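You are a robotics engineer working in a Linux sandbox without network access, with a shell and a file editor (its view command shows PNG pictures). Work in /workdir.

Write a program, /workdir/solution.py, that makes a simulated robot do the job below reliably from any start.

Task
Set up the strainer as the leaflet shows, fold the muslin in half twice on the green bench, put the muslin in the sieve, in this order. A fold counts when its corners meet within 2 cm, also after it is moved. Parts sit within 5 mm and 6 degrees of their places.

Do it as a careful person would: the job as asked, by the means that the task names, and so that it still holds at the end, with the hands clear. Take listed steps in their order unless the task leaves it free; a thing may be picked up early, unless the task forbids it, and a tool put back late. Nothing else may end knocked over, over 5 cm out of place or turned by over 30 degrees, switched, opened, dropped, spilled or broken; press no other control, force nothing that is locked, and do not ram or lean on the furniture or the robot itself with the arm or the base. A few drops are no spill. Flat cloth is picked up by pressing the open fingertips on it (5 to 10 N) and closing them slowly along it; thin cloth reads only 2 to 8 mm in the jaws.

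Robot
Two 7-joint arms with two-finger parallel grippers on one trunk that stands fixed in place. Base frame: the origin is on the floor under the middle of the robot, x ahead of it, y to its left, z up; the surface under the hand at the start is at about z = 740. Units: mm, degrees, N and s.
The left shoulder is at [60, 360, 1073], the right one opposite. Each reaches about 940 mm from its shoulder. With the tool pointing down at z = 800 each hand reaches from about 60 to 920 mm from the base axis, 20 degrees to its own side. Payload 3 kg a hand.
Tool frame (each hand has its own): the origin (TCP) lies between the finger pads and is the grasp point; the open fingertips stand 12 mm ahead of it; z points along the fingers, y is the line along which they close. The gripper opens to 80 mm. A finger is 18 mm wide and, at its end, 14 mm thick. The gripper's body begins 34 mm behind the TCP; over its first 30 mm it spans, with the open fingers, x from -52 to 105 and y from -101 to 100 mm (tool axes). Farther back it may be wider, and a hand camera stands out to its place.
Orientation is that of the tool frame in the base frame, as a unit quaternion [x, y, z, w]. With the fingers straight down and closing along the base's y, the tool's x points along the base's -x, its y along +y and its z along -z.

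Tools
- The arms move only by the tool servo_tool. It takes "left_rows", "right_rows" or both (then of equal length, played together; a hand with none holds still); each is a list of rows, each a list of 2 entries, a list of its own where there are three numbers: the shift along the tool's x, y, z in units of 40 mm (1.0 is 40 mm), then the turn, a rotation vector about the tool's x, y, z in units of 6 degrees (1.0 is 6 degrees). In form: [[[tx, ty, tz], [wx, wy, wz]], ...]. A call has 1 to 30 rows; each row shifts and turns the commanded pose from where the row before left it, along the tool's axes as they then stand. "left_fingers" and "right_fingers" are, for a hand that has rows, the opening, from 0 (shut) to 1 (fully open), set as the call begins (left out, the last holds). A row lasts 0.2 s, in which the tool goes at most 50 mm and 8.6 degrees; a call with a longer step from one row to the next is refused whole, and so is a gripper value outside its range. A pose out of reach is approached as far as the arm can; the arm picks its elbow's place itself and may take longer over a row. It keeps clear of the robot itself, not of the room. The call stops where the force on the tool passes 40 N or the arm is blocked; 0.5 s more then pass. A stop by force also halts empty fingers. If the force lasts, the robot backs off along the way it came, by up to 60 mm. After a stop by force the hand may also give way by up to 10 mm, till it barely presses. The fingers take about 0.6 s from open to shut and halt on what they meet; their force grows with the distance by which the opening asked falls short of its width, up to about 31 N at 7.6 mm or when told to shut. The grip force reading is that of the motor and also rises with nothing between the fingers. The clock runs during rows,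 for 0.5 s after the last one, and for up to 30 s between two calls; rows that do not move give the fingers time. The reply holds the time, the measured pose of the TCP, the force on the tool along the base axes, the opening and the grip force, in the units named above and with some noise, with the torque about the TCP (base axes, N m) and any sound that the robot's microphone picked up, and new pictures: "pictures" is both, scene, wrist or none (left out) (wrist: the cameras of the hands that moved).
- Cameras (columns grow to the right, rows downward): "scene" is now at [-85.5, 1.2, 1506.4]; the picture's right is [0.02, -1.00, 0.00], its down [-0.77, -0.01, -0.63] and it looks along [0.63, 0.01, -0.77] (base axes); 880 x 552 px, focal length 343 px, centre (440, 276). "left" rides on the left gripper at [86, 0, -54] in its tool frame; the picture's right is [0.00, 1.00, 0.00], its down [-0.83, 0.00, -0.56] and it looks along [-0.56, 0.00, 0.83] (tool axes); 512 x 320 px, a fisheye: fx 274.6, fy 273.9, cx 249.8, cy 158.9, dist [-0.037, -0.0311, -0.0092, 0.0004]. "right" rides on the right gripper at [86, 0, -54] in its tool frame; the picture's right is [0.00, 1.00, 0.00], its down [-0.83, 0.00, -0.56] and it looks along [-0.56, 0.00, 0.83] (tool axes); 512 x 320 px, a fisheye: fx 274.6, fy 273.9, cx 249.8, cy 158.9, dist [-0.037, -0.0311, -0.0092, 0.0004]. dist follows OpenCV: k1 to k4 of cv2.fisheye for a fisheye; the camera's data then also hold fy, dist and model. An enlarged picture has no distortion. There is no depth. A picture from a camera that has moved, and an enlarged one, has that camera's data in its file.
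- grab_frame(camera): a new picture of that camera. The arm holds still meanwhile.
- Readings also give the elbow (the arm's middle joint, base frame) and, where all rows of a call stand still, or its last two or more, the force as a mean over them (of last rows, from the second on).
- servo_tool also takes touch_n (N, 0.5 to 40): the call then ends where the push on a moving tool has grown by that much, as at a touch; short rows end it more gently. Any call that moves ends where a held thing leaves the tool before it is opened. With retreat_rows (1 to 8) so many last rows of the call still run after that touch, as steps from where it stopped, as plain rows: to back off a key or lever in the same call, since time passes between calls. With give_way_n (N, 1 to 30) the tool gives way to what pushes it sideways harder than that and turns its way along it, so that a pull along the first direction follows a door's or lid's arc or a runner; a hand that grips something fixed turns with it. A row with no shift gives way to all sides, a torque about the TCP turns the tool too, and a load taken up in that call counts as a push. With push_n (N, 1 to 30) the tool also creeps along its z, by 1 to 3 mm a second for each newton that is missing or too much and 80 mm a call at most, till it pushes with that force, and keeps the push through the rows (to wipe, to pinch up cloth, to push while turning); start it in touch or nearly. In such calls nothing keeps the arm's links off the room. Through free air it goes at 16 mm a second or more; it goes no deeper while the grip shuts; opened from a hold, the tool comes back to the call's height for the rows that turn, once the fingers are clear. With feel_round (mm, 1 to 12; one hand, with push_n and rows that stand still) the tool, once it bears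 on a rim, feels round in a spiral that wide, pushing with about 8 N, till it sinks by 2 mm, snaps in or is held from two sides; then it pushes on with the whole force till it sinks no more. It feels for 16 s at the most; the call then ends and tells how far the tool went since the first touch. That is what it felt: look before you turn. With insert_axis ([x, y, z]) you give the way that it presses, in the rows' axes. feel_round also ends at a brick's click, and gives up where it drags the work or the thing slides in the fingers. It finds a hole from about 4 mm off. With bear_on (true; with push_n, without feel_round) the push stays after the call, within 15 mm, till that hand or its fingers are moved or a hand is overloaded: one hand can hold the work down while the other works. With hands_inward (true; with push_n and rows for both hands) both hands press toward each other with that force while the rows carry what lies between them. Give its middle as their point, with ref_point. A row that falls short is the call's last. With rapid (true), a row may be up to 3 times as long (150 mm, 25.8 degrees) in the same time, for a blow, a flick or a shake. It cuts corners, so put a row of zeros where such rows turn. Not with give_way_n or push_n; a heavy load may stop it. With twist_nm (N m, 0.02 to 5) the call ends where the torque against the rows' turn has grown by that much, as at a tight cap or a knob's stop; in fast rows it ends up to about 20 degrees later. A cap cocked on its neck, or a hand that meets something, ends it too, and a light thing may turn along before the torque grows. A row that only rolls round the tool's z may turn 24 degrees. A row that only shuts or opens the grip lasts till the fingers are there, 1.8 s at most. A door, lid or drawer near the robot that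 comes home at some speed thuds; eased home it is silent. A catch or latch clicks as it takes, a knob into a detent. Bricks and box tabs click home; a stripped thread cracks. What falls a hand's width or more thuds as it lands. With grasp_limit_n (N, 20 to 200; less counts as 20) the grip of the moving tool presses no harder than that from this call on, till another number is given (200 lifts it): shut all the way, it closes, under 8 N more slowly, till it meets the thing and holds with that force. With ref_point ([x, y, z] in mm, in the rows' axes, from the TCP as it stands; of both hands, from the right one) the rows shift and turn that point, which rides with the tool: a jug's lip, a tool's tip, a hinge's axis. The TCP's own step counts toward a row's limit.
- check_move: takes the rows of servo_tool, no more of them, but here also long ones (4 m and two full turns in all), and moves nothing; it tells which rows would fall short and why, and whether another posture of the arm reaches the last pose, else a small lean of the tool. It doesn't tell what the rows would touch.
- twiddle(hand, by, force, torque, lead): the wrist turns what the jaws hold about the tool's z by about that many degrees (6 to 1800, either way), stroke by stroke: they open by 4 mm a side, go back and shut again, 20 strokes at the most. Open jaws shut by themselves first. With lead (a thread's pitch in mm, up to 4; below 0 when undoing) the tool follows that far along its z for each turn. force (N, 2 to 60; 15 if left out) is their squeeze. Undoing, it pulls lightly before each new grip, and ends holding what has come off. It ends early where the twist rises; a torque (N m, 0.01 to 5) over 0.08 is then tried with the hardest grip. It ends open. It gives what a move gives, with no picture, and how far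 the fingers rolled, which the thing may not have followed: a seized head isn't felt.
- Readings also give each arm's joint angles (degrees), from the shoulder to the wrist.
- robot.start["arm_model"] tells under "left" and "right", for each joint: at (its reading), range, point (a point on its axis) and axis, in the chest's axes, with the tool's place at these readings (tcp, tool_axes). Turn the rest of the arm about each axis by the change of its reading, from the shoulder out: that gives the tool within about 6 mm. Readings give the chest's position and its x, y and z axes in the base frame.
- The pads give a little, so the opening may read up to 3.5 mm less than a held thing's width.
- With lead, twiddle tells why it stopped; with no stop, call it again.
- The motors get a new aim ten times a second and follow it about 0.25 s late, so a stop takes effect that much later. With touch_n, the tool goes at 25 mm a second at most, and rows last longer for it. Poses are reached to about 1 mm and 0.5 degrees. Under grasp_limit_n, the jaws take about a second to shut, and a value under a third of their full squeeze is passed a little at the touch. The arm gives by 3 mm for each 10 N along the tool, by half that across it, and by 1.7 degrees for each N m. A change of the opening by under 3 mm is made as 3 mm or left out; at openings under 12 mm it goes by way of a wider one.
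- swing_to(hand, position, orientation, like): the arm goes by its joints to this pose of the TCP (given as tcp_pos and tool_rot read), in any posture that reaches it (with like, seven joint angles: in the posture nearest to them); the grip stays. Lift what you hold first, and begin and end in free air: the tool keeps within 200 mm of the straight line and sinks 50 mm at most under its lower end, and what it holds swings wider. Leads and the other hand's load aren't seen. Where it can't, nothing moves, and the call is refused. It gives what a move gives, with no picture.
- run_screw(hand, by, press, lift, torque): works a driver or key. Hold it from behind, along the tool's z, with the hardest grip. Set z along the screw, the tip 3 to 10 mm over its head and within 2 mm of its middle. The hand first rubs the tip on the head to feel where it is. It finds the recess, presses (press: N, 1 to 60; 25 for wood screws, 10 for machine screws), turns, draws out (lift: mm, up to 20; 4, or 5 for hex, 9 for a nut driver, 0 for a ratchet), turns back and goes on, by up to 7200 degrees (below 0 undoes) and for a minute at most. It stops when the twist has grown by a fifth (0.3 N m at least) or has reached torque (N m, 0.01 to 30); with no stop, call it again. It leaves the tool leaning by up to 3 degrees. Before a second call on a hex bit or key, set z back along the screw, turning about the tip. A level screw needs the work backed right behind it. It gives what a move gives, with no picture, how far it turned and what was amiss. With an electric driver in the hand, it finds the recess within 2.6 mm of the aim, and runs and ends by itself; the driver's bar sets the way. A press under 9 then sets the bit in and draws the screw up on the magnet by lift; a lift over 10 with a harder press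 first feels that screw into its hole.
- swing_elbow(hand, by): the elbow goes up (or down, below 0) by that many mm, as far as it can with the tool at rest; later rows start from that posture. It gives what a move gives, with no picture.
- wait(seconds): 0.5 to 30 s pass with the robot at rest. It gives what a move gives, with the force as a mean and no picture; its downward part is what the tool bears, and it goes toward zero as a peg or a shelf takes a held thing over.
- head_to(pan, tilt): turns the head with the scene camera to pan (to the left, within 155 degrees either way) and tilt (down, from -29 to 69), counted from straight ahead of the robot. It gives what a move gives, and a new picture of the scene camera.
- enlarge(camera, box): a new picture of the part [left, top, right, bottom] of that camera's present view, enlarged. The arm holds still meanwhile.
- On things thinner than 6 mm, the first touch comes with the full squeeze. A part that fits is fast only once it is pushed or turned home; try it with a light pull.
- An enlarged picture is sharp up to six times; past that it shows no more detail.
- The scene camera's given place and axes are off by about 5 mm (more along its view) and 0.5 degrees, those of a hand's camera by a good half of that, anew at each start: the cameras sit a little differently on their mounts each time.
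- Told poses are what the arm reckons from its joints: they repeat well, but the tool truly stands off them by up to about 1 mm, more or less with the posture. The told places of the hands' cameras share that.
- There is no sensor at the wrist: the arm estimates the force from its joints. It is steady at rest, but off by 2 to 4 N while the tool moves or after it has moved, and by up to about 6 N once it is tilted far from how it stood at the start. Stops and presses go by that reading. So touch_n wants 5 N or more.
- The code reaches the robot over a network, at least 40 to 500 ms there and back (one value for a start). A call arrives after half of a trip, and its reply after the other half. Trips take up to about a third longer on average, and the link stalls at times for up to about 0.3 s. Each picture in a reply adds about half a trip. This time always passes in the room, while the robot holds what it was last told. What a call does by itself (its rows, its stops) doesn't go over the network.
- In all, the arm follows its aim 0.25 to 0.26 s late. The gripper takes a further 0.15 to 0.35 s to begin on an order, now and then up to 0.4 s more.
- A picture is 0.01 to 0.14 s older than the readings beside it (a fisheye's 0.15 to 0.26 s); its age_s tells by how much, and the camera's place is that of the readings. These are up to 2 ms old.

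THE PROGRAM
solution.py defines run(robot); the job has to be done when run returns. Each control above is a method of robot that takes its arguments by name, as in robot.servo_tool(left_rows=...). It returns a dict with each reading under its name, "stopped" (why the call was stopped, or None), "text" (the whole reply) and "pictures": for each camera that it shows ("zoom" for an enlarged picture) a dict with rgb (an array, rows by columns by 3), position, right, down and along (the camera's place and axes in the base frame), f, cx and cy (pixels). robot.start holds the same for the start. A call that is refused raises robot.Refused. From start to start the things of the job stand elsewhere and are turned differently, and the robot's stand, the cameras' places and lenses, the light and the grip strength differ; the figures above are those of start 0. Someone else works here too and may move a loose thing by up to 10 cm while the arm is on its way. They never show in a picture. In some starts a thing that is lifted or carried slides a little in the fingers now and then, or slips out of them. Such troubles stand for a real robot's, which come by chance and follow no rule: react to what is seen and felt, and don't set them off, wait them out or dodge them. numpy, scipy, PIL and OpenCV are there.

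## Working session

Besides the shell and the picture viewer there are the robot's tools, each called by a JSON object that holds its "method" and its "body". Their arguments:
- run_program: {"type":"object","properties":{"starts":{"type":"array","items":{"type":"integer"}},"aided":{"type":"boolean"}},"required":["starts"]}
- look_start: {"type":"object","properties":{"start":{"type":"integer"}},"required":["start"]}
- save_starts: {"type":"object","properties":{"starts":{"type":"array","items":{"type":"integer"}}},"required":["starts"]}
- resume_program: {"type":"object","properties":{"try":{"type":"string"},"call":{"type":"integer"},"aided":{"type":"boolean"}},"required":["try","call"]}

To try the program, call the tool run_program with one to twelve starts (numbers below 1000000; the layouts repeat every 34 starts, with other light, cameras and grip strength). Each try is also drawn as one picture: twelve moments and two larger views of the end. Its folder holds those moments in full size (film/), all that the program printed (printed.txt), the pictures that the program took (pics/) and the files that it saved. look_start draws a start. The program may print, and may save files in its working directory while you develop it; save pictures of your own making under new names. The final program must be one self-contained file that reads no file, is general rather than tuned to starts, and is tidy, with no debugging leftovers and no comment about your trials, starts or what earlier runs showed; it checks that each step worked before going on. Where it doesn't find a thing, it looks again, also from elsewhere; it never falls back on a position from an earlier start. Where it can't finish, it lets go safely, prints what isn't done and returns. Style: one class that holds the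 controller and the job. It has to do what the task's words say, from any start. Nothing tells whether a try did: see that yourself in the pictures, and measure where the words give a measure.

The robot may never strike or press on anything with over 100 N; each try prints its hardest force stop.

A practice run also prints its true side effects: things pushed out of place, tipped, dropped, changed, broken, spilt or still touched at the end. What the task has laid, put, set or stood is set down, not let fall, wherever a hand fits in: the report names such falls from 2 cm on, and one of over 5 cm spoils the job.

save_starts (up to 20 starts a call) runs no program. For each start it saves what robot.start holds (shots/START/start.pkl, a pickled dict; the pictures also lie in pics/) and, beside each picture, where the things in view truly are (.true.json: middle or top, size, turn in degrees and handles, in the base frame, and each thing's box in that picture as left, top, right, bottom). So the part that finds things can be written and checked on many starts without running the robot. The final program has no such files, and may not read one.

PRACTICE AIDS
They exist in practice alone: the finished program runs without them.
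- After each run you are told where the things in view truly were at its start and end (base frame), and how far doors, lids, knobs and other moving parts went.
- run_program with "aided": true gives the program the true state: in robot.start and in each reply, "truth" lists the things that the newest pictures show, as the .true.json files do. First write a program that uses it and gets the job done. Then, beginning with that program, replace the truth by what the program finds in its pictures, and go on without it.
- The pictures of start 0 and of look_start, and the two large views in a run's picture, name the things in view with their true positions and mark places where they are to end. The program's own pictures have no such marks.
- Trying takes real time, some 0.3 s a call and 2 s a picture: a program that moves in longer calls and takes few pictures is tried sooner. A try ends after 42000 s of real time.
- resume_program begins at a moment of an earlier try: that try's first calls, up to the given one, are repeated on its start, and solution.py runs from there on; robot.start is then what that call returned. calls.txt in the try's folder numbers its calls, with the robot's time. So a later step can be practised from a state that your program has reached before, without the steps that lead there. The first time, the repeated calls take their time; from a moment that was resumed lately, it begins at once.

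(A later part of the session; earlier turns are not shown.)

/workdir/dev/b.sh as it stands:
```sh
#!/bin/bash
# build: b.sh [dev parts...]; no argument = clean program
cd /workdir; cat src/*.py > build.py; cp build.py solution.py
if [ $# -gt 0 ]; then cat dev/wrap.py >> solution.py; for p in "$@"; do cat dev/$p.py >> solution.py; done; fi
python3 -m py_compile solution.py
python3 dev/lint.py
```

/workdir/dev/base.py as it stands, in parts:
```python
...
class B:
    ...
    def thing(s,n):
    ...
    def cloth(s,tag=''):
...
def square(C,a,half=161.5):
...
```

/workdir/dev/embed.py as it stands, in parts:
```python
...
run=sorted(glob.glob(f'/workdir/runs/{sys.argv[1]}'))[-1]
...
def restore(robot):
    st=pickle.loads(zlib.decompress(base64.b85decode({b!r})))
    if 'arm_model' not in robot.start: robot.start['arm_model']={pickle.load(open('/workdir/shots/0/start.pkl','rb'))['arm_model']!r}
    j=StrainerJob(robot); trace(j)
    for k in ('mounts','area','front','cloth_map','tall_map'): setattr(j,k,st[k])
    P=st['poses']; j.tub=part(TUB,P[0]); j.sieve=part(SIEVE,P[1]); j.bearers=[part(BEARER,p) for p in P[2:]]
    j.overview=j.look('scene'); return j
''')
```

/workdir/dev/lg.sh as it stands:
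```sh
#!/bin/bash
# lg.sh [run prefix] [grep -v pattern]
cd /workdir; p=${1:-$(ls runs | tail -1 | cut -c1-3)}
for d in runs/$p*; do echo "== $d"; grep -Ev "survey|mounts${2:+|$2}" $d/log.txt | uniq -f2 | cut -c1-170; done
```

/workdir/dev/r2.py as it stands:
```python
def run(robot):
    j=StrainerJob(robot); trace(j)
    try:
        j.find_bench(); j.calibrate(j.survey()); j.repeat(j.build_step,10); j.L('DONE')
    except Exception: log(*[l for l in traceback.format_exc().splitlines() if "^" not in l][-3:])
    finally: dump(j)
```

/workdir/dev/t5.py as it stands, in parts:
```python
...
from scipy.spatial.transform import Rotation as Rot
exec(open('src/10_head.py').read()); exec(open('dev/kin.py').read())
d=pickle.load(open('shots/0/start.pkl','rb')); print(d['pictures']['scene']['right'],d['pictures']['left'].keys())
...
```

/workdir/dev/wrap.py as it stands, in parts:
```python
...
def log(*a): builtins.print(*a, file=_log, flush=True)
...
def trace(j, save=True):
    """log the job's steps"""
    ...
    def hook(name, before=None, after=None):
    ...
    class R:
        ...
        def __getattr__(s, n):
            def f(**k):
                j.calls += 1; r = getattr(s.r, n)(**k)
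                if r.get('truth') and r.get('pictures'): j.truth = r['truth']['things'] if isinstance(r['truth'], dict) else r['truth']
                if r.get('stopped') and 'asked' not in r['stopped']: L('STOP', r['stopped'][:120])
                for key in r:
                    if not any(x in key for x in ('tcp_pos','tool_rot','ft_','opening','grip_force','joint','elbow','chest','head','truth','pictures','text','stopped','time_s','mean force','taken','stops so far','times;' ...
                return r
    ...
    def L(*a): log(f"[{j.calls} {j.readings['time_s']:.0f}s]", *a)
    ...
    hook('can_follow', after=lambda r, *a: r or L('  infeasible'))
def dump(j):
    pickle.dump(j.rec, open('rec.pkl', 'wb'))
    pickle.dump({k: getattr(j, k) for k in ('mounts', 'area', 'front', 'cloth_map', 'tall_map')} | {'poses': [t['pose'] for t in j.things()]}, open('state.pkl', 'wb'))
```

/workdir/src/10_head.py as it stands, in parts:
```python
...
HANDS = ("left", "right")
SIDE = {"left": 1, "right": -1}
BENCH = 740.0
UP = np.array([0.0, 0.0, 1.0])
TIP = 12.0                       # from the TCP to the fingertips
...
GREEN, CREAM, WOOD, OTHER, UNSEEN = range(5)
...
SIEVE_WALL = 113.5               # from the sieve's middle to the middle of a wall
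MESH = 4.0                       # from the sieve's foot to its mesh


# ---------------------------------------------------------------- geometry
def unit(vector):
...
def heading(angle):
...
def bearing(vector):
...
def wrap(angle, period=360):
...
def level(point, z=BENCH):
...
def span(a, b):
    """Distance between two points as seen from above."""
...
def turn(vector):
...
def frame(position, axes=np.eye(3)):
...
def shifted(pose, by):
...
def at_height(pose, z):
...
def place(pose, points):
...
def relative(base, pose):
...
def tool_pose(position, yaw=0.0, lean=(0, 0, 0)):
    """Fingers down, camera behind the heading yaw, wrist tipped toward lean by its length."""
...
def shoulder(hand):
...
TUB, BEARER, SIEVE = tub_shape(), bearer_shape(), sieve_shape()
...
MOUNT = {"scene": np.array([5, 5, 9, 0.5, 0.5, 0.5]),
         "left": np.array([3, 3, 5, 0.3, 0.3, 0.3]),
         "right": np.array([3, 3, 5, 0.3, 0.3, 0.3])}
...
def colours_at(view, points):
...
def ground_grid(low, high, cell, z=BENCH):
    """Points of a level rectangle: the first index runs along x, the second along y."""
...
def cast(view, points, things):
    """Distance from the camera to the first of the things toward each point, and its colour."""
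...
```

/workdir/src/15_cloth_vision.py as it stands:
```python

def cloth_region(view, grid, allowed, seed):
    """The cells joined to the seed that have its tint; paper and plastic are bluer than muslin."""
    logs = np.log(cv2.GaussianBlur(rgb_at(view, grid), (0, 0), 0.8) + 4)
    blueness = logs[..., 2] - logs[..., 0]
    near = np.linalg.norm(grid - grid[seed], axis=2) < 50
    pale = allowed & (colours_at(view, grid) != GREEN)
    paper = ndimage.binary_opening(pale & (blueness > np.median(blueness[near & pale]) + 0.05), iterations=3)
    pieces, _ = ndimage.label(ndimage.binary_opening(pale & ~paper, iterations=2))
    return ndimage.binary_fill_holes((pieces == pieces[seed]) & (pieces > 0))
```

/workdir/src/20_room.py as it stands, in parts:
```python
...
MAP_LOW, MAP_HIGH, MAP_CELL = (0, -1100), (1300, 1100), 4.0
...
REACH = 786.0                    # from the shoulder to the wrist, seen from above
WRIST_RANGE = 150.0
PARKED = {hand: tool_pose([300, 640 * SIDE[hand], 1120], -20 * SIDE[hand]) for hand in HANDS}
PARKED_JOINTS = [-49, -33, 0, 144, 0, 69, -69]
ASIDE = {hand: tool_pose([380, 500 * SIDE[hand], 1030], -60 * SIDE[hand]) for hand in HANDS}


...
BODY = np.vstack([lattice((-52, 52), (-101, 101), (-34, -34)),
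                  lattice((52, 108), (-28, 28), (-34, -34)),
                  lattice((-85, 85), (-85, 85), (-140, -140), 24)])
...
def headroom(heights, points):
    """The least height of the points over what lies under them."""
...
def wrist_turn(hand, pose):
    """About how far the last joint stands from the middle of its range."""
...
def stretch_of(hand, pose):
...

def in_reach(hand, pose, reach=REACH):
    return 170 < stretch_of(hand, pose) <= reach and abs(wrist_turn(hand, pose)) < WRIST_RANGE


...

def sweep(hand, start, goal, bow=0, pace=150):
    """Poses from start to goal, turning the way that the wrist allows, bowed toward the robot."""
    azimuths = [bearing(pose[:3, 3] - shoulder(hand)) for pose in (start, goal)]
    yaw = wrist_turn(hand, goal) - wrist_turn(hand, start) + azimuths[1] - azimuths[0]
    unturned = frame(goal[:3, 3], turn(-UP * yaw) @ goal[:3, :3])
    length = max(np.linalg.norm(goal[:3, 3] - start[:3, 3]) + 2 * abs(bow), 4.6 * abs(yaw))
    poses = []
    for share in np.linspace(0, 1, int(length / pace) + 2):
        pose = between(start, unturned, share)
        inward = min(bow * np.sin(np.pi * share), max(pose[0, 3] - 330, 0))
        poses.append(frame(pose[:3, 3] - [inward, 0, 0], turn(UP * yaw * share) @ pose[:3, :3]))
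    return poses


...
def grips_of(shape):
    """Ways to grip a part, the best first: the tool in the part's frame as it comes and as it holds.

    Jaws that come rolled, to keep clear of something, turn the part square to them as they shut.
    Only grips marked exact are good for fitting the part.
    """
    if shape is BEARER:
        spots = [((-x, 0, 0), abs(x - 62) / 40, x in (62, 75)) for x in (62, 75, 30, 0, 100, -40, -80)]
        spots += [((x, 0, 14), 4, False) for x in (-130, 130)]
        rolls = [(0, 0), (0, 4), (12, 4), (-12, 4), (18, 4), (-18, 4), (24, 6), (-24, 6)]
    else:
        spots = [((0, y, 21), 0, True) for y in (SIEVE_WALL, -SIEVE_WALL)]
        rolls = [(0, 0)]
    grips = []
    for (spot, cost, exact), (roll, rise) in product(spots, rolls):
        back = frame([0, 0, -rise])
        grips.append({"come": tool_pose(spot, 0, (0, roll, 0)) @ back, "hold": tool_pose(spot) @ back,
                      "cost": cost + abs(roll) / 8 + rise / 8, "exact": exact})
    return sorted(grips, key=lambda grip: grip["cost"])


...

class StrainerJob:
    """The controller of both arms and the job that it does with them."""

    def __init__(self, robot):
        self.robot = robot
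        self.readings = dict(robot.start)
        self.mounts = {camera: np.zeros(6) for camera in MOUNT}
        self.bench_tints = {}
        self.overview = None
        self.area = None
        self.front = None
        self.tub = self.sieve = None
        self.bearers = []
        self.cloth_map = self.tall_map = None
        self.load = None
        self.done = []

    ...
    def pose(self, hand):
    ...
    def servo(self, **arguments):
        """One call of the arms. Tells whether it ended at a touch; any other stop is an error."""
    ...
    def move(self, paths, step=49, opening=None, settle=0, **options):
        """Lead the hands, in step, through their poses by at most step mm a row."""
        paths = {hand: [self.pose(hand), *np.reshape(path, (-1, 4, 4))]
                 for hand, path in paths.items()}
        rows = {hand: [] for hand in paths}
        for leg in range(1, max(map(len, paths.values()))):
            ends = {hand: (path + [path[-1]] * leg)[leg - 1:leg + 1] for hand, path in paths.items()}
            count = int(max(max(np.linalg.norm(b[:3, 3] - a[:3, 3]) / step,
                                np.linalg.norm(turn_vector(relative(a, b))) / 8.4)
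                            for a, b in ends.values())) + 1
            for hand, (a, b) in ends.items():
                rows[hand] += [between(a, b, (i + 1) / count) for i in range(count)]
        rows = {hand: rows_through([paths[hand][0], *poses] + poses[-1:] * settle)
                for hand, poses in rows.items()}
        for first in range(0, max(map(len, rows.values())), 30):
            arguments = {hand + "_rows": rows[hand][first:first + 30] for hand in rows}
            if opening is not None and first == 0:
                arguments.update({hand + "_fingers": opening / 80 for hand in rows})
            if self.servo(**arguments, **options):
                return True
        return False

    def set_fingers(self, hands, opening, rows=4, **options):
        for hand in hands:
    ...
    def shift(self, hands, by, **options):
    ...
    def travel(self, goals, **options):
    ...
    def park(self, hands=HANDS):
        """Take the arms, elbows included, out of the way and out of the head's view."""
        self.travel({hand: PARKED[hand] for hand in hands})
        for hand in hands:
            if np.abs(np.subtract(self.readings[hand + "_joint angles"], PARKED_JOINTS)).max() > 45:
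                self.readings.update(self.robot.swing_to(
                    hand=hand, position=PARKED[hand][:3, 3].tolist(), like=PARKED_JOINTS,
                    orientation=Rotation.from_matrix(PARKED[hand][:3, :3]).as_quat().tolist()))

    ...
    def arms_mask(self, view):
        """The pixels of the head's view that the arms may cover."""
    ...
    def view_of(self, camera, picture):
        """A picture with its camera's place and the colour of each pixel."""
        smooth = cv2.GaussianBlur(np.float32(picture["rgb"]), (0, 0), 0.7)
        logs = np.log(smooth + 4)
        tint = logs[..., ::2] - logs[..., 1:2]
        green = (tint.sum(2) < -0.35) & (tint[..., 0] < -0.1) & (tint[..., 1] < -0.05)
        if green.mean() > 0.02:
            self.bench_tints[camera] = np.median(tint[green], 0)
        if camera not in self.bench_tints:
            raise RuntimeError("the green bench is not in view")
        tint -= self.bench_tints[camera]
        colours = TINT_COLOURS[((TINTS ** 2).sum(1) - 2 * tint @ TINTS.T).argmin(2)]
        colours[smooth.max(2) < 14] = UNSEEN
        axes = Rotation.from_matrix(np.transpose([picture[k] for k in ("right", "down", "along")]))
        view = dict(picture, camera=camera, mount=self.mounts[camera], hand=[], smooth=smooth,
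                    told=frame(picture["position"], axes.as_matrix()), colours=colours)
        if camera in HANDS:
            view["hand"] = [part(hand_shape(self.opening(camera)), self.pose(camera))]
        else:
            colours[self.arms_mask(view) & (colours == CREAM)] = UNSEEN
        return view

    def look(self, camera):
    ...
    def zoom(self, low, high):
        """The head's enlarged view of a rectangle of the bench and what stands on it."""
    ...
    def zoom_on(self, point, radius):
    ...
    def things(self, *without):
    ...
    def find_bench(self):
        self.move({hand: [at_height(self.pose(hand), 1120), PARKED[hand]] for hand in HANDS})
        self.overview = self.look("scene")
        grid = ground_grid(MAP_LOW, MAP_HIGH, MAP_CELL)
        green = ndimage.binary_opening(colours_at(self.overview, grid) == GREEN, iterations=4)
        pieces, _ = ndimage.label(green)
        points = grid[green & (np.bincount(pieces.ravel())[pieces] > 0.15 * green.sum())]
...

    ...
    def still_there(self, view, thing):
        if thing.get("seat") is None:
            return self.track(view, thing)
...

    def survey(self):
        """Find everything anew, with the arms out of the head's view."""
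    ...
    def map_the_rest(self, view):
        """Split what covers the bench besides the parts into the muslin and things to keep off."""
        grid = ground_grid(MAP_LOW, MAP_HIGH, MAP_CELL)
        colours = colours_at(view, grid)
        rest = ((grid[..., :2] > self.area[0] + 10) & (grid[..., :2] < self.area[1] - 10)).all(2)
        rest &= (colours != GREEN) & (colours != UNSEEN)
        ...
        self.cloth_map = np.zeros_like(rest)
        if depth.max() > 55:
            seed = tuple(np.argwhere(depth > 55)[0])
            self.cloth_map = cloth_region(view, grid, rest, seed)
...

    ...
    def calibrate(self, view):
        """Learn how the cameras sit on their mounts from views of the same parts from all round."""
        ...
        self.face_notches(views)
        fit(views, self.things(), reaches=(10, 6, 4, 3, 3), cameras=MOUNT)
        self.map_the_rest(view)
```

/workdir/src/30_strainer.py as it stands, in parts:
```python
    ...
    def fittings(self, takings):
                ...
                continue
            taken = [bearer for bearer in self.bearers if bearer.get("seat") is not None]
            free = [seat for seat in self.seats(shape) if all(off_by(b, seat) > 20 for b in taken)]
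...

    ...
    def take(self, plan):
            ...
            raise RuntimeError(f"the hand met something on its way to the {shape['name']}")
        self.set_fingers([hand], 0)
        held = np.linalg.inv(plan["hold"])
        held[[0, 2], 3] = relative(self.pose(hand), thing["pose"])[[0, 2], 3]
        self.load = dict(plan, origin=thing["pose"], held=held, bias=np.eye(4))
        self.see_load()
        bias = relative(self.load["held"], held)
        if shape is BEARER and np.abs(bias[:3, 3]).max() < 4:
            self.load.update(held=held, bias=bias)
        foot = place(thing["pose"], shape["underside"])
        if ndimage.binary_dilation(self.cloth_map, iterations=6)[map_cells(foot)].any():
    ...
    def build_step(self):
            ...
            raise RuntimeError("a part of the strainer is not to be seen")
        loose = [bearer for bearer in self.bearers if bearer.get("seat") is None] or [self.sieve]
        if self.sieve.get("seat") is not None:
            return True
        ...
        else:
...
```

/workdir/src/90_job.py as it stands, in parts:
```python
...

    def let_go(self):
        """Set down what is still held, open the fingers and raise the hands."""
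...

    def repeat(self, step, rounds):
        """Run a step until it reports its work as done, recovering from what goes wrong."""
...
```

View /workdir/view/a.png

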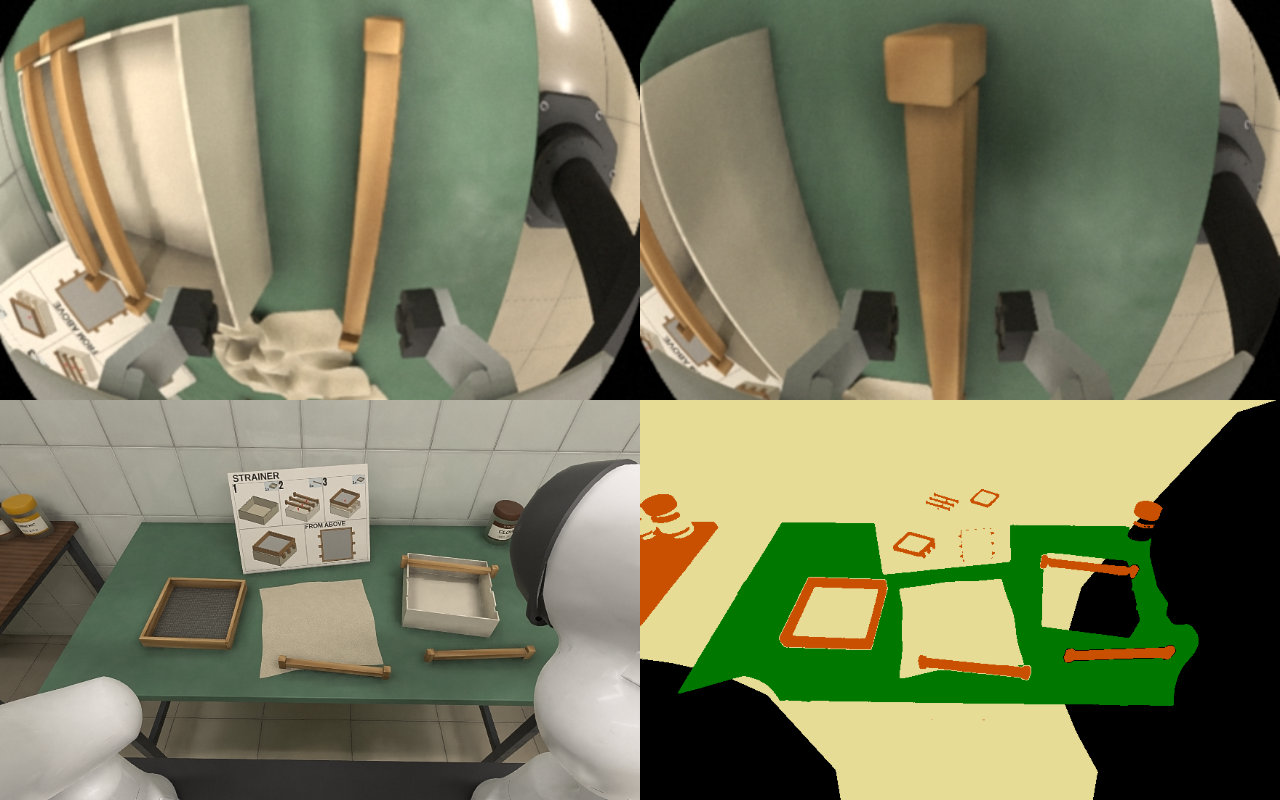

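```bash
cd /workdir && cat > dev/ed.py <<'E'
class F:
    def __init__(s,p): s.p='/workdir/'+p; s.s=open(s.p).read()
    def rep(s,a,b):
        assert s.s.count(a)==1,(s.s.count(a),a); s.s=s.s.replace(a,b); s.save(); return s
    def cut(s,a,b,new):
        assert s.s.count(a)==1,(s.s.count(a),a); i=s.s.index(a); k=s.s.index(b,i+1) if b else len(s.s); s.s=s.s[:i]+new+s.s[k:]; s.save(); return s
    def save(s): open(s.p,'w').write(s.s)
E
python3 - <<'E'
exec(open('/workdir/dev/ed.py').read())
f=F('src/30_strainer.py')
f.rep('''taken = [bearer for bearer in self.bearers if bearer.get("seat") is not None]''','''taken = [bearer for bearer in self.bearers if shape is BEARER and "seat" in bearer]''')
f.rep('''        self.set_fingers([hand], 0)
        held = np.linalg.inv(plan["hold"])
        held[[0, 2], 3] = relative(self.pose(hand), thing["pose"])[[0, 2], 3]
        self.load = dict(plan, origin=thing["pose"], held=held, bias=np.eye(4))
''','''        held = np.linalg.inv(plan["hold"])
        held[[0, 2], 3] = relative(self.pose(hand), thing["pose"])[[0, 2], 3]
        self.load = dict(plan, origin=thing["pose"], held=held, bias=np.eye(4))
        if plan["roll"]:
            self.set_fingers([hand], shape["width"] + 2)
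            self.shift([hand], UP * 1.5)
        self.set_fingers([hand], 0)
''')
f.rep('if bearer.get("seat") is None]','if "seat" not in bearer]').rep('if self.sieve.get("seat") is not None:','if "seat" in self.sieve:')
f=F('src/20_room.py')
f.rep('"cost": cost + abs(roll) / 8 + rise / 8, "exact": exact','"cost": cost + abs(roll) / 8 + rise / 8, "exact": exact, "roll": roll')
f.rep('if thing.get("seat") is None:','if "seat" not in thing:')
f.cut('def in_reach(','def sweep(','''def crowding(hand, pose):
    """By how much the wrist is nearer to the shoulder than the elbow can fold."""
    drop = shoulder(hand)[2] - place(pose, [0, 0, -200])[2]
    return 88 + np.sqrt(max(232 ** 2 - drop ** 2, 0)) - stretch_of(hand, pose)


def in_reach(hand, pose, reach=REACH):
    return (crowding(hand, pose) <= 0 and stretch_of(hand, pose) <= reach
            and abs(wrist_turn(hand, pose)) < WRIST_RANGE)


def leaned_in(hand, pose, most=25.0, reach=REACH - 25):
    """The pose with the wrist tipped toward the shoulder, or away, as far as the reach calls for."""
    lean = np.clip(np.array([stretch_of(hand, pose) - reach, crowding(hand, pose) + 5]) / 3.3, 0, most)
    toward = unit(level(shoulder(hand) - pose[:3, 3], 0))
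    return frame(pose[:3, 3], turn(np.cross(UP, toward) * (lean[0] - lean[1])) @ pose[:3, :3])


''')
f.rep('PARKED_JOINTS)).max() > 45','PARKED_JOINTS)).max() > 25')
f.rep('colours[self.arms_mask(view) & (colours == CREAM)] = UNSEEN','colours[self.arms_mask(view) & ndimage.binary_opening(colours == CREAM, iterations=2)] = UNSEEN')
f.rep('''        self.move({hand: [at_height(self.pose(hand), 1120), PARKED[hand]] for hand in HANDS})
        self.overview = self.look("scene")
''','')
f.rep('''cameras=MOUNT)
        self.map''','''cameras=MOUNT)
        self.find_bench()
        self.map''')
f.rep('''            if self.servo(**arguments, **options):
                return True
''','''            if self.servo(**arguments, **options):
                return True
        if any(span(path[-1][:3, 3], self.pose(hand)[:3, 3]) > 12 for hand, path in paths.items()):
            raise RuntimeError("an arm fell short of its goal")
''')
f.rep('''if depth.max() > 55:
            seed = tuple(np.argwhere(depth > 55)[0])''','''if depth.max() > 28:
            seed = tuple(np.argwhere(depth > 28)[0])''')
f.rep('ASIDE = {hand: tool_pose([380, 500 * SIDE[hand], 1030], -60 * SIDE[hand]) for hand in HANDS}\n','')
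f.rep('''        self.load = None
        self.done''','''        self.cloth = None
        self.open_side = None
        self.load = None
        self.done''')
f.rep('''

class StrainerJob:''','''

# ---------------------------------------------------------------- handling cloth

def tip_pose(point, height, yaw, lean=(0, 0, 0)):
    """A tool pose given by the place of the fingertips and their height over the bench."""
    return tool_pose(level(point, BENCH + height), yaw, lean) @ frame([0, 0, -TIP])


def hand_pair(middle, height, yaw=0.0, lean=(0, 0, 0)):
    """Both hands back to back at the ends of a crease, the left one toward the heading yaw."""
    arm = heading(yaw) * (CLOTH / 2 - 21)
    return {"left": tip_pose(middle + arm, height, yaw - 180, lean),
            "right": tip_pose(middle - arm, height, yaw, lean)}


def in_step(stations):
    return {hand: [station[hand] for station in stations] for hand in stations[0]}


def scoop_pose(point, height, tilt, opening=0.0):
    """Jaws tipped toward the robot, one under the other, given by the tip of the lower pad."""
    return tip_pose(point, height, 90, (-tilt, 0, 0)) @ frame([0, -opening / 2, 0])


def laying_arc(top, bottom):
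    """Shares of the way and heights by which hanging cloth is laid down trailing."""
    angles = np.linspace(0, np.pi / 2, 10)
    return list(zip(0.75 * np.sin(angles) + angles / (2 * np.pi), bottom + (top - bottom) * np.cos(angles)))


class StrainerJob:''')
F('src/10_head.py').rep('''its mesh
''','''its mesh
CLOTH = 323.0                    # side of the muslin
''')
f=F('src/15_cloth_vision.py')
f.rep('def cloth_region(view, grid, allowed, seed):','def cloth_region(view, grid, allowed, seed, front=0.0):')
f.rep('''    """The cells joined to the seed that have its tint; paper and plastic are bluer than muslin."""''','''    """The cells joined to the seed that look like it.

    Paper and plastic are bluer than muslin; the floor before the bench's front is darker.
    """''')
f.rep('''    paper =''','''    pale &= (grid[..., 0] > front) | (logs[..., 0] > np.median(logs[near & pale, 0]) - 0.3)
    paper =''')
f.s+='''

def four_corners(points):
    """The largest quadrilateral among the points: near left, near right, far right, far left."""
    hull = points[cv2.convexHull(np.float32(points[:, :2]), returnPoints=False)[:, 0]]
    chords = hull[None] - hull[:, None]
    areas = np.cross(chords[:, :, None], chords[:, None])[..., 2]
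    i, j = np.unravel_index(np.ptp(areas, axis=2).argmax(), areas.shape[:2])
    corners = hull[[i, areas[i, j].argmin(), j, areas[i, j].argmax()]]
    return max((np.roll(corners, k, 0) for k in range(4)), key=lambda corners: (corners * SQUARE).sum())


def oblong(middle, size, yaw=0.0):
    return place(frame(level(middle), turn(UP * yaw)), SQUARE * [*size, 0])


def yaw_of(corners, size=(1, 1)):
    """The turn of the oblong of this size that fits the corners best."""
    model = SQUARE * [*size, 0]
    return bearing([(model * corners).sum(), np.cross(model, corners)[:, 2].sum()])


def misshape(corners, size):
    """How far the corners lie from those of an oblong of this size."""
    return np.linalg.norm(corners - oblong(corners.mean(0), size, yaw_of(corners, size)), axis=1).max()
'''; f.save()
F('src/10_head.py').rep('''the muslin

''','''the muslin
SQUARE = np.array([[-1, 1, 0], [-1, -1, 0], [1, -1, 0], [1, 1, 0]]) / 2

''')
open('/workdir/src/40_muslin.py','w').write('''
    # ------------------------------------------------------------ the muslin

    def feel_front(self):
        """Find the bench's front edge with a light touch of the fingers."""
        start = tip_pose((self.area[0, 0] - 18, 0), -12, 0)
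        self.travel({"right": shifted(start, UP * 60)}, opening=0)
        self.move({"right": start}, step=20)
        if not self.shift(["right"], [50, 0, 0], step=3, touch_n=5):
            raise RuntimeError("the bench's edge was not felt")
        self.front = self.pose("right")[0, 3] + 9
        self.move({"right": [start, shifted(start, UP * 80)]})
        return True

    def see_cloth(self):
        """The corners of the muslin's outline, from the head."""
        self.survey()
        if not self.cloth_map.any():
            raise RuntimeError("the muslin is not to be seen")
        depth = ndimage.distance_transform_edt(self.cloth_map)
        inside = ground_grid(MAP_LOW, MAP_HIGH, MAP_CELL)[self.cloth_map]
        low, high = inside.min(0) - 60, inside.max(0) + 60
        view = self.zoom(low, high)
        grid = ground_grid(low, high, 1.5, BENCH + 2)
        in_sight = np.isinf(cast(view, grid.reshape(-1, 3), self.things())[0]).reshape(grid.shape[:2])
        seed = tuple(((inside[depth[self.cloth_map].argmax()] - low)[:2] / 1.5).astype(int))
        region = cloth_region(view, grid, in_sight, seed, self.front)
        if not region.any():
            raise RuntimeError("the muslin is not to be seen")
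        self.cloth = {"points": grid[region], "area": region.sum() * 1.5 ** 2,
                      "inner": grid[np.round(ndimage.distance_transform_edt(region)) == 8],
                      "outer": grid[(np.round(ndimage.distance_transform_edt(~region)) == 10)
                                    & (colours_at(view, grid) == GREEN) & (grid[..., 0] > self.front)]}
        return four_corners(grid[region] - UP * 2)

    def come_to_cloth(self, goals, opening):
        """Bring the hands close over their goals and see that the muslin lies as it did."""
        self.travel({hand: shifted(goal, UP * 90) for hand, goal in goals.items()}, opening=opening)
        self.move({hand: shifted(goal, UP * 25) for hand, goal in goals.items()}, step=30, settle=1)
        for hand in goals:
            view = self.look(hand)
            for ring, wrong in (("inner", GREEN), ("outer", CREAM)):
                points = self.cloth[ring]
                points = points[np.linalg.norm(points - goals[hand][:3, 3], axis=1) < 130]
                colours = colours_at(view, points[np.isinf(cast(view, points, view["hand"])[0])])
                if (colours == wrong).sum() > 0.4 * (colours != UNSEEN).sum() + 10:
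                    raise RuntimeError("the muslin is not where it was seen")

    def feel_cloth(self, hands, least=1.0):
        if any(not least < self.opening(hand) < 14 for hand in hands):
            raise RuntimeError("the muslin is not in the jaws as it should be")

    def work_place(self):
        """The middle of the free part of the bench where the muslin is folded."""
        tub = place(self.tub["pose"], SQUARE * 250)
        return np.array([self.front + 178, max(tub[:, 1].max() + 265, 0), BENCH])

    def drag_poses(self, hand, start, end):
        """Poses in which shut fingertips have room to go from start to end."""
        heights = self.heights(12, cloth=False)
        for lean, yaw in product((0, 15), (60, 30, 0, 90, -30, 120, -60, 150)):
            poses = [leaned_in(hand, tool_pose(point, -yaw * SIDE[hand], heading(120) * lean))
                     @ frame([0, 0, -TIP]) for point in np.linspace(start, end, 4)]
            if all(in_reach(hand, pose) and headroom(heights, place(pose, BODY)) > 5 for pose in poses):
                return poses
        return None

    def pull_corners(self, corners, chosen):
        """Press a fingertip on each chosen corner and slide it to its place in the open square."""
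        goals = oblong(self.work_place(), (CLOTH - 31, CLOTH - 31))
        paths = {}
        for hand, k in zip(HANDS, chosen):
            inward = unit(unit(corners[k - 1] - corners[k]) + unit(corners[k - 3] - corners[k]))
            paths[hand] = self.drag_poses(hand, corners[k] + 22 * inward, goals[k])
        paths = {hand: path for hand, path in paths.items() if path}
        if not paths:
            raise RuntimeError("there is no room at these corners of the muslin")
        self.come_to_cloth({hand: path[0] for hand, path in paths.items()}, 0)
        self.move({hand: shifted(path[0], UP * 5) for hand, path in paths.items()}, step=12)
        self.set_fingers(paths, 0, push_n=5)
        self.move({hand: shifted(path[-1], UP * (self.pose(hand)[2, 3] - path[0][2, 3]))
                   for hand, path in paths.items()}, step=8, push_n=5)
        self.shift(paths, UP * 90, step=25)

    def spread(self):
        """Draw the muslin out till it lies open and square at the work place; gives its corners."""
        for chosen in [(0, 1)] + [(3, 1), (0, 2)] * 4:
            corners = self.see_cloth()
            if (misshape(corners, (CLOTH, CLOTH)) < 9 and abs(yaw_of(corners)) < 8
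                    and span(corners.mean(0), self.work_place()) < 20):
                return corners
            self.pull_corners(corners, chosen)
        raise RuntimeError("the muslin does not lie flat")

    def fold_once(self, corners):
        """Pinch the muslin up by its middle line and lay it down doubled, one end over the edge."""
        middle, yaw = corners.mean(0), bearing(corners[2:].mean(0) - corners[:2].mean(0))
        self.travel(hand_pair(middle, 200, 60) | {"left": tip_pose(middle + [200, 200, 0], 200, -120)})
        self.come_to_cloth(hand_pair(middle, 0, yaw), 56)
        self.move(hand_pair(middle, 6, yaw), step=12)
        self.set_fingers(HANDS, 56, rows=6, push_n=8)
        self.set_fingers(HANDS, 0, push_n=8)
        self.set_fingers(HANDS, 0, rows=2)
        self.feel_cloth(HANDS)
        left = heading(90)
        end = np.array([self.front - 32 + CLOTH / 2, self.work_place()[1] + 58, 0])
        self.move(in_step([hand_pair(middle, 165, yaw), hand_pair(end - 200 * left, 165)]), step=20)
        self.move(in_step([hand_pair(end - 200 * (1 - share) * left, height, 0, 13.6 * share * left)
                           for share, height in laying_arc(148, 10)]), step=15)
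        self.move(in_step([hand_pair(end, 10, 0, 15 * left)] * 4 + [hand_pair(end + 60 * left, 16, 0, 15 * left)]),
                  opening=40, step=10)
        self.shift(HANDS, UP * 130, step=25)

    def scoop(self, y):
        """Take all layers of the edge that overhangs the bench's front here; gives the hand's tilt."""
        edge, before = (self.front - 4, y), (self.front - 45, y)
        tilt, dip = 45, 26
        self.come_to_cloth({"right": scoop_pose(before, 10, 10, 56)}, 56)
        self.move({"right": scoop_pose(before, 30, tilt, 56)})
        self.move({"right": [scoop_pose(point, -dip, tilt, 56) for point in (before, edge)]}, step=15)
        self.move({"right": scoop_pose(edge, 0, tilt, 56)}, step=6)
        for opening in (44, 32, 20):
            self.move({"right": scoop_pose(edge, 1, tilt, opening)}, opening=opening, settle=1)
        self.move({"right": scoop_pose((self.front - 2, y), 4, tilt)}, opening=0, settle=4)
        self.feel_cloth(["right"])
        return tilt

    def fold_again(self, corners):
        """Take the overhanging end over to the far end."""
        start = np.array([self.front, corners[1, 1] + 66, 0])
        far = corners[2:, 0].mean()
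        overhang = CLOTH - (far - self.front)
        end = np.array([far - overhang - 18.5, corners[2, 1] + 66, 0])
        tilt = self.scoop(start[1])
        self.move({"right": [scoop_pose(start + (end - start) * (1 - np.cos(np.pi * share)) / 2,
                                        4 + 125 * np.sin(np.pi * share) + 8 * share,
                                        tilt - (tilt + 15) * share)
                             for share in np.linspace(0, 1, 13)[1:]]}, step=15)
        self.set_fingers(["right"], 40, rows=5)
        self.shift(["right"], UP * 130, step=25)
        self.open_side = -90.0

    def push_to_edge(self):
        """Push the packet round till its open side overhangs the front. Tells whether it does."""
        corners = self.see_cloth()
        self.open_side += wrap(yaw_of(corners) - self.open_side, 90)
        swing, middle = wrap(180 - self.open_side), corners.mean(0)
        if abs(swing) < 15 and corners[1, 0] < self.front - 9:
            return True
        behind = -((self.cloth["points"] - middle) @ heading(self.open_side)).min() + 9
        way = [(middle - 15 * heading(self.open_side), self.open_side), (middle, self.open_side)]
        goal = self.front + CLOTH / 4 - (25 if abs(swing) < 15 else 0)
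        while way[-1][0][0] > goal:
            point, course = way[-1]
            course += np.clip(wrap(180 - course), -2.4, 2.4)
            way.append((point + 5 * heading(course), course))
        path = [tip_pose(point - behind * heading(course), 2, course) for point, course in way]
        self.come_to_cloth({"left": path[0]}, 80)
        self.move({"left": path}, step=9)
        self.open_side = way[-1][1]
        self.move({"left": [shifted(path[-1], [15, 0, z]) for z in (0, 120)]})
        return False

    def lay_in_sieve(self):
        """Take the packet by its open side, next to its four corners, and lay it on the mesh."""
        corners = four_corners(self.cloth["points"])
        tilt = self.scoop(corners[1, 1] + 34)
        y = self.pose("right")[1, 3]
        self.move({"right": [scoop_pose((self.front + x, y), height, tilt * share) for x, height, share
                             in ((20, 60, 0.8), (80, 130, 0.3), (120, 170, 0), (120, 310, 0))]}, step=15)
        self.feel_cloth(["right"])
        mesh = place(self.sieve["pose"], UP * MESH)
        yaw = 90 + wrap(bearing(self.sieve["pose"][:3, 0]) - 90, 90)
        ahead = heading(yaw + 90)
        end = mesh + 60 * ahead - (CLOTH / 4 - 34) * heading(yaw)
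        floor = mesh[2] - BENCH
        path = [tip_pose(end - 150 * (1 - share) * ahead, floor + height, yaw, 8 * share * ahead)
                for share, height in laying_arc(150, 14)]
        self.move({"right": at_height(path[0], self.pose("right")[2, 3])}, step=20, settle=3, pictures="both")
        self.move({"right": path[:1]}, step=15, pictures="both")
        self.move({"right": path[1:5]}, step=15, pictures="both")
        self.move({"right": path[5:]}, step=15, pictures="both")
        self.set_fingers(["right"], 36, rows=5)
        self.shift(["right"], UP * 130, step=15, pictures="both")
''')
F('src/90_job.py').rep('''    def let_go''','''    def get_bearings(self):
        self.move({hand: [at_height(self.pose(hand), 1120), PARKED[hand]] for hand in HANDS})
        self.overview = self.look("scene")
        self.find_bench()
        self.calibrate(self.survey())
        return True

    def let_go''')
f=F('dev/wrap.py')
f.rep("'every row')","'every row','would fall')")
f.rep("def dump(j):",'''    def cl(r):
        m = [t for t in j.truth if t['name'] == 'muslin' and 'own_corners' in t]
        I = lambda v: str(np.round(v).astype(int).tolist()).replace(' ', '')
        L('cloth', I(r[:, :2]), f"a{j.cloth['area'] / CLOTH ** 2:.2f}", 'T ' + I(np.array(m[0]['own_corners']) - [0, 0, 740]) if m else '')
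    hook('see_cloth', after=cl)
    hook('feel_front', after=lambda r: L('front', j.front, j.area[0, 0]))
    hook('feel_cloth', before=lambda hs, *a: L('  jaws', [j.opening(h) for h in hs]))
def dump(j):''')
F('dev/r2.py').rep('j.find_bench(); j.calibrate(j.survey());','j.get_bearings();')
F('dev/embed.py').rep("    j.overview=","    for t in j.things(j.tub):\n        if t['pose'][2,3]>800: t['seat']=relative(P[0],t['pose'])\n    j.overview=")
open('/workdir/dev/r4.py','w').write('''def run(robot):
    j=StrainerJob(robot); trace(j)
    try:
        j.get_bearings(); j.repeat(j.build_step,10); j.L('BUILT'); j.feel_front(); c=j.spread(); j.fold_once(c); j.see_cloth()
    except Exception: log(*[l for l in traceback.format_exc().splitlines() if "^" not in l][-3:])
    finally: dump(j)
''')
E
dev/b.sh r4
```

```text
(no output)
```

{"method": "run_program", "body": {"starts": [127,115], "aided": true}}

```text
start 127: the program ran to its end; ended at 429 s after 217 calls; force stops 0; side effects: none; picture: runs/041_start127/film.png
truly, at the start (base frame, mm): straining tub middle [541.0, -351.0, 777.0], turned 166.0 degrees; wooden bearer middle [310.0, 322.0, 759.0], turned -90.0 degrees; wooden bearer middle [316.0, -5.0, 759.0], turned -99.0 degrees; wooden bearer middle [329.0, -376.0, 759.0], turned -83.0 degrees; sieve middle [570.0, 354.0, 758.0], turned -76.0 degrees; muslin middle [530.0, -12.0, 741.0], its own corners [[343.0, 101.0, 771.0], [413.0, -206.0, 741.0], [725.0, -125.0, 741.0], [637.0, 185.0, 741.0]], 100% lying open; green bench top [620.0, 0.0, 740.0], turned -90.0 degrees; sieve top [570.0, 354.0, 744.0], turned -76.0 degrees; leaflet middle [850.0, 61.0, 873.0], turned -87.0 degrees
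truly, at the end (base frame, mm): straining tub middle [546.0, -350.0, 777.0], turned 166.0 degrees; wooden bearer middle [547.0, -351.0, 814.0], turned 166.0 degrees; wooden bearer middle [528.0, -423.0, 814.0], turned 166.0 degrees; wooden bearer middle [563.0, -278.0, 814.0], turned -14.0 degrees; sieve middle [547.0, -351.0, 841.0], turned 166.0 degrees; muslin middle [530.0, -12.0, 740.0], its own corners [[325.0, 103.0, 741.0], [413.0, -206.0, 741.0], [725.0, -125.0, 741.0], [637.0, 185.0, 741.0]], 100% lying open; green bench top [620.0, 0.0, 740.0], turned -90.0 degrees; sieve top [547.0, -351.0, 827.0], turned 166.0 degrees

start 115: the program ran to its end; ended at 382 s after 222 calls; force stops 0; side effects: none; picture: runs/041_start115/film.png
truly, at the start (base frame, mm): straining tub middle [679.0, -366.0, 777.0], turned -99.0 degrees; wooden bearer middle [538.0, 133.0, 759.0], turned 180.0 degrees; wooden bearer middle [407.0, -35.0, 759.0], turned -86.0 degrees; wooden bearer middle [477.0, -306.0, 759.0], turned 80.0 degrees; sieve middle [671.0, 309.0, 758.0], turned -18.0 degrees; muslin middle [617.0, -47.0, 750.0], its own corners [[467.0, 48.0, 741.0], [524.0, -187.0, 741.0], [734.0, -144.0, 741.0], [709.0, 102.0, 741.0]], 57% lying open; green bench top [720.0, -50.0, 740.0], turned -90.0 degrees; sieve top [671.0, 309.0, 744.0], turned -18.0 degrees
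truly, at the end (base frame, mm): straining tub middle [678.0, -366.0, 777.0], turned -99.0 degrees; wooden bearer middle [678.0, -366.0, 814.0], turned -99.0 degrees; wooden bearer middle [752.0, -378.0, 814.0], turned -99.0 degrees; wooden bearer middle [604.0, -353.0, 814.0], turned 81.0 degrees; sieve middle [678.0, -366.0, 841.0], turned -9.0 degrees; muslin middle [499.0, 40.0, 742.0], its own corners [[334.0, -31.0, 731.0], [339.0, -37.0, 735.0], [656.0, -39.0, 743.0], [652.0, -31.0, 741.0]], 52% lying open; green bench top [720.0, -50.0, 740.0], turned -90.0 degrees; sieve top [678.0, -366.0, 827.0], turned -99.0 degrees
```

```bash
cd /workdir && dev/lg.sh
```

```text
== runs/041_start115
[15 26s] take r bearer 406 -35 759 g -62 0 
[24 39s] STOP stopped in row 1 (right hand): the held thing left the tool; the commanded pose is now the measured one
[24 40s] PRINT Trying again: stopped in row 1 (right hand): the held thing left the tool; the commanded pose is now the measured one
[28 46s] take r bearer 407 -35 758 g -62 0 
[42 68s]   rub 2.0 [-0.9  0.2  9.7] [0.  0.2 0. ]
[53 86s] take r bearer 538 134 759 g -62 0 
[67 110s]   rub 2.0 [-0.6 -0.4  9.4] [ 0.2  0.2 -0.1]
[79 129s] take r bearer 477 -306 759 g -62 18 
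[105 170s] take l sieve 671 310 740 g 0 0 [613. 271.]
[124 196s] take r sieve 613 271 740 g 0 0 
[134 211s] STOP stopped in row 5 (right hand): the held thing left the tool; the commanded pose is now the measured one
[134 213s] PRINT Trying again: stopped in row 5 (right hand): the held thing left the tool; the commanded pose is now the measured one
[138 220s] take r sieve 633 201 740 g 0 0 
[164 259s] BUILT
[168 271s] front 360.4 348.0
[171 276s] cloth [[465,44],[524,-187],[740,-145],[705,101]] a0.53 T [[467,48,1],[524,-187,1],[734,-144,1],[710,102,1]]
[182 298s] cloth [[371,197],[371,-115],[671,-136],[690,178]] a0.93 T [[370,198,1],[374,-118,1],[675,-135,1],[692,181,1]]
[193 317s] cloth [[383,202],[377,-107],[690,-113],[698,202]] a0.94 T [[381,202,1],[380,-110,1],[697,-113,1],[701,206,1]]
[204 336s] cloth [[378,195],[386,-116],[704,-117],[694,202]] a0.95 T [[379,199,1],[385,-115,1],[705,-119,1],[699,203,1]]
[213 354s]   jaws [2.0, 2.0]
[222 381s] cloth [[352,120],[338,-36],[652,-40],[668,122]] a0.49 T [[334,-31,-9],[339,-37,-5],[656,-39,3],[652,-31,1]]
== runs/041_start127
[15 30s] take r bearer 316 -4 759 g -62 0 
[34 68s]   seated [0.1 0.6 1.8] [-0.1  1.2 -0.7] m0.95
[36 68s] take r bearer 310 323 759 g -62 0 
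[52 102s]   rub 2.0 [-0.1  0.2  4.4] [ 0.  -2.   0.2]
[63 122s] take l bearer 330 -376 759 g -62 -24 
[64 122s] EXTRA left hand out of reach, approached as far as the arm can row 28 (row 28: the arm would meet the other arm; short by 24.0 mm and 2.0 degrees)
[65 132s] PRINT Trying again: an arm fell short of its goal
[69 141s] take l bearer 330 -376 759 g -62 -24 
[70 141s] EXTRA left hand out of reach, approached as far as the arm can row 28 (row 28: the arm would meet the other arm; short by 24.0 mm and 2.0 degrees)
[71 151s] PRINT Trying again: an arm fell short of its goal
[75 159s]   infeasible
[76 159s] take l bearer 330 -376 759 g -75 -24 
[77 159s] EXTRA left hand out of reach, approached as far as the arm can row 28 (row 28: the arm would meet the other arm; short by 12.0 mm and 1.0 degrees)
[84 177s] STOP stopped in row 1 (left hand): the held thing left the tool; the commanded pose is now the measured one
[84 179s] PRINT Trying again: stopped in row 1 (left hand): the held thing left the tool; the commanded pose is now the measured one
[91 194s] take l bearer 340 -377 759 g -130 -12 [ 317. -306.]
[112 235s] take l bearer 317 -306 759 g -62 0 
[128 266s]   rub 2.0 [ 0.4 -0.5  9. ] [ 0.  -1.3  0.1]
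[132 277s]   rub 2.6 [-1.9 -1.1  4.9] [ 0.2 -2.3  0.2]
[142 302s]   NOT seated [0.1 1.4 6.8] [-0.2  1.4 -1.8] m0.96
[144 302s] take r bearer 557 -275 821 g -62 -12 
[153 319s]   held [-0.2 -0.2  8.5] [ 0.7 -1.   0.1]
[156 323s]   held [ 0.3 -0.2  8.4] [ 0.9 -1.   0.1]
[159 329s]   held [ 0.2 -0.   9.4] [ 0.9 -0.8  0.1]
[167 340s] take l sieve 570 355 740 g 0 0 
[171 350s] PRINT Trying again: the sieve is not where it was seen
[175 356s] take l sieve 604 395 740 g 0 0 
[187 379s]   held [-4.2  0.4  0.5] [-0.1 -0.1  0.1]
[193 387s]   held [-5.1  0.5  0.2] [-0.  -0.3 -0. ]
[198 394s]   held [-4.9  0.4  0.1] [-0.2 -0.9  0.1]
[203 401s]   held [-4.7  0.5  0.6] [-0.2 -0.9  0.1]
[208 409s]   held [-4.7  0.6  0.6] [-0.2 -1.   0. ]
  File "solution.py", line 1310, in repeat     raise RuntimeError("it did not work in the tries allowed") RuntimeError: it did not work in the tries allowed
```

```bash
cd /workdir && python3 dev/embed.py 041_start115 && cat > dev/r5.py <<'E'
def run(robot):
    j=restore(robot)
    try:
        c=j.see_cloth(); j.fold_again(c)
        for k in range(4):
            if j.push_to_edge(): break
        j.lay_in_sieve(); j.park(); j.zoom_on(j.sieve['pose'][:3,3],160)
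    except Exception: log(*[l for l in traceback.format_exc().splitlines() if "^" not in l][-3:])
    finally: dump(j)
E
dev/b.sh st r5
```

```text
(no output)
```

{"method": "resume_program", "body": {"try": "041_start115", "call": 222, "aided": true}}

```text
start 115: the program ran to its end; ended at 479 s after 42 calls; force stops 0; side effects: none; picture: runs/042_start115/film.png
truly, at the start (base frame, mm): straining tub middle [679.0, -366.0, 777.0], turned -99.0 degrees; wooden bearer middle [538.0, 133.0, 759.0], turned 180.0 degrees; wooden bearer middle [407.0, -35.0, 759.0], turned -86.0 degrees; wooden bearer middle [477.0, -306.0, 759.0], turned 80.0 degrees; sieve middle [671.0, 309.0, 758.0], turned -18.0 degrees; muslin middle [617.0, -47.0, 750.0], its own corners [[467.0, 48.0, 741.0], [524.0, -187.0, 741.0], [734.0, -144.0, 741.0], [709.0, 102.0, 741.0]], 57% lying open; green bench top [720.0, -50.0, 740.0], turned -90.0 degrees; sieve top [671.0, 309.0, 744.0], turned -18.0 degrees
truly, at the end (base frame, mm): straining tub middle [678.0, -366.0, 777.0], turned -99.0 degrees; wooden bearer middle [678.0, -366.0, 814.0], turned -99.0 degrees; wooden bearer middle [752.0, -378.0, 814.0], turned -99.0 degrees; wooden bearer middle [604.0, -353.0, 814.0], turned 81.0 degrees; sieve middle [678.0, -366.0, 841.0], turned -9.0 degrees; muslin middle [462.0, -68.0, 746.0], its own corners [[418.0, -158.0, 744.0], [418.0, -163.0, 743.0], [411.0, -167.0, 742.0], [418.0, -161.0, 741.0]], 28% lying open; green bench top [720.0, -50.0, 740.0], turned -90.0 degrees; sieve top [678.0, -366.0, 827.0], turned -99.0 degrees; leaflet middle [959.0, -62.0, 873.0], turned -92.0 degrees
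```

```bash
cd /workdir && dev/lg.sh; ls runs/042*/pics | grep png | tr '\n' ' '
```

```text
== runs/042_start115
[3 382s] cloth [[352,120],[338,-36],[651,-40],[668,122]] a0.49 T [[334,-31,-9],[339,-37,-5],[656,-39,3],[652,-31,1]]
[13 402s]   jaws [2.2]
[21 425s] cloth [[510,118],[491,-37],[646,-40],[668,118]] a0.24 T [[644,-31,4],[648,-32,3],[650,-40,2],[646,-33,1]]
[30 450s] cloth [[364,-20],[418,-167],[570,-122],[534,20]] a0.26 T [[424,-158,4],[424,-163,3],[418,-167,2],[424,-161,1]]
[39 470s] cloth [[366,-17],[412,-167],[564,-132],[538,14]] a0.26 T [[418,-158,4],[418,-163,3],[411,-167,2],[418,-161,1]]
  File "solution.py", line 1137, in come_to_cloth     raise RuntimeError("the muslin is not where it was seen") RuntimeError: the muslin is not where it was seen
258_zoom.png 259_scene.png 260_zoom.png 261_zoom.png 264_right.png 279_zoom.png 280_zoom.png 284_left.png 289_zoom.png 290_zoom.png 294_left.png 299_zoom.png 300_zoom.png 303_left.png 
```

```bash
cd /workdir && python3 dev/sheet.py 042 3 420 261 264 280 284 290 303
```

```text
/workdir/runs/042_start115 6
```

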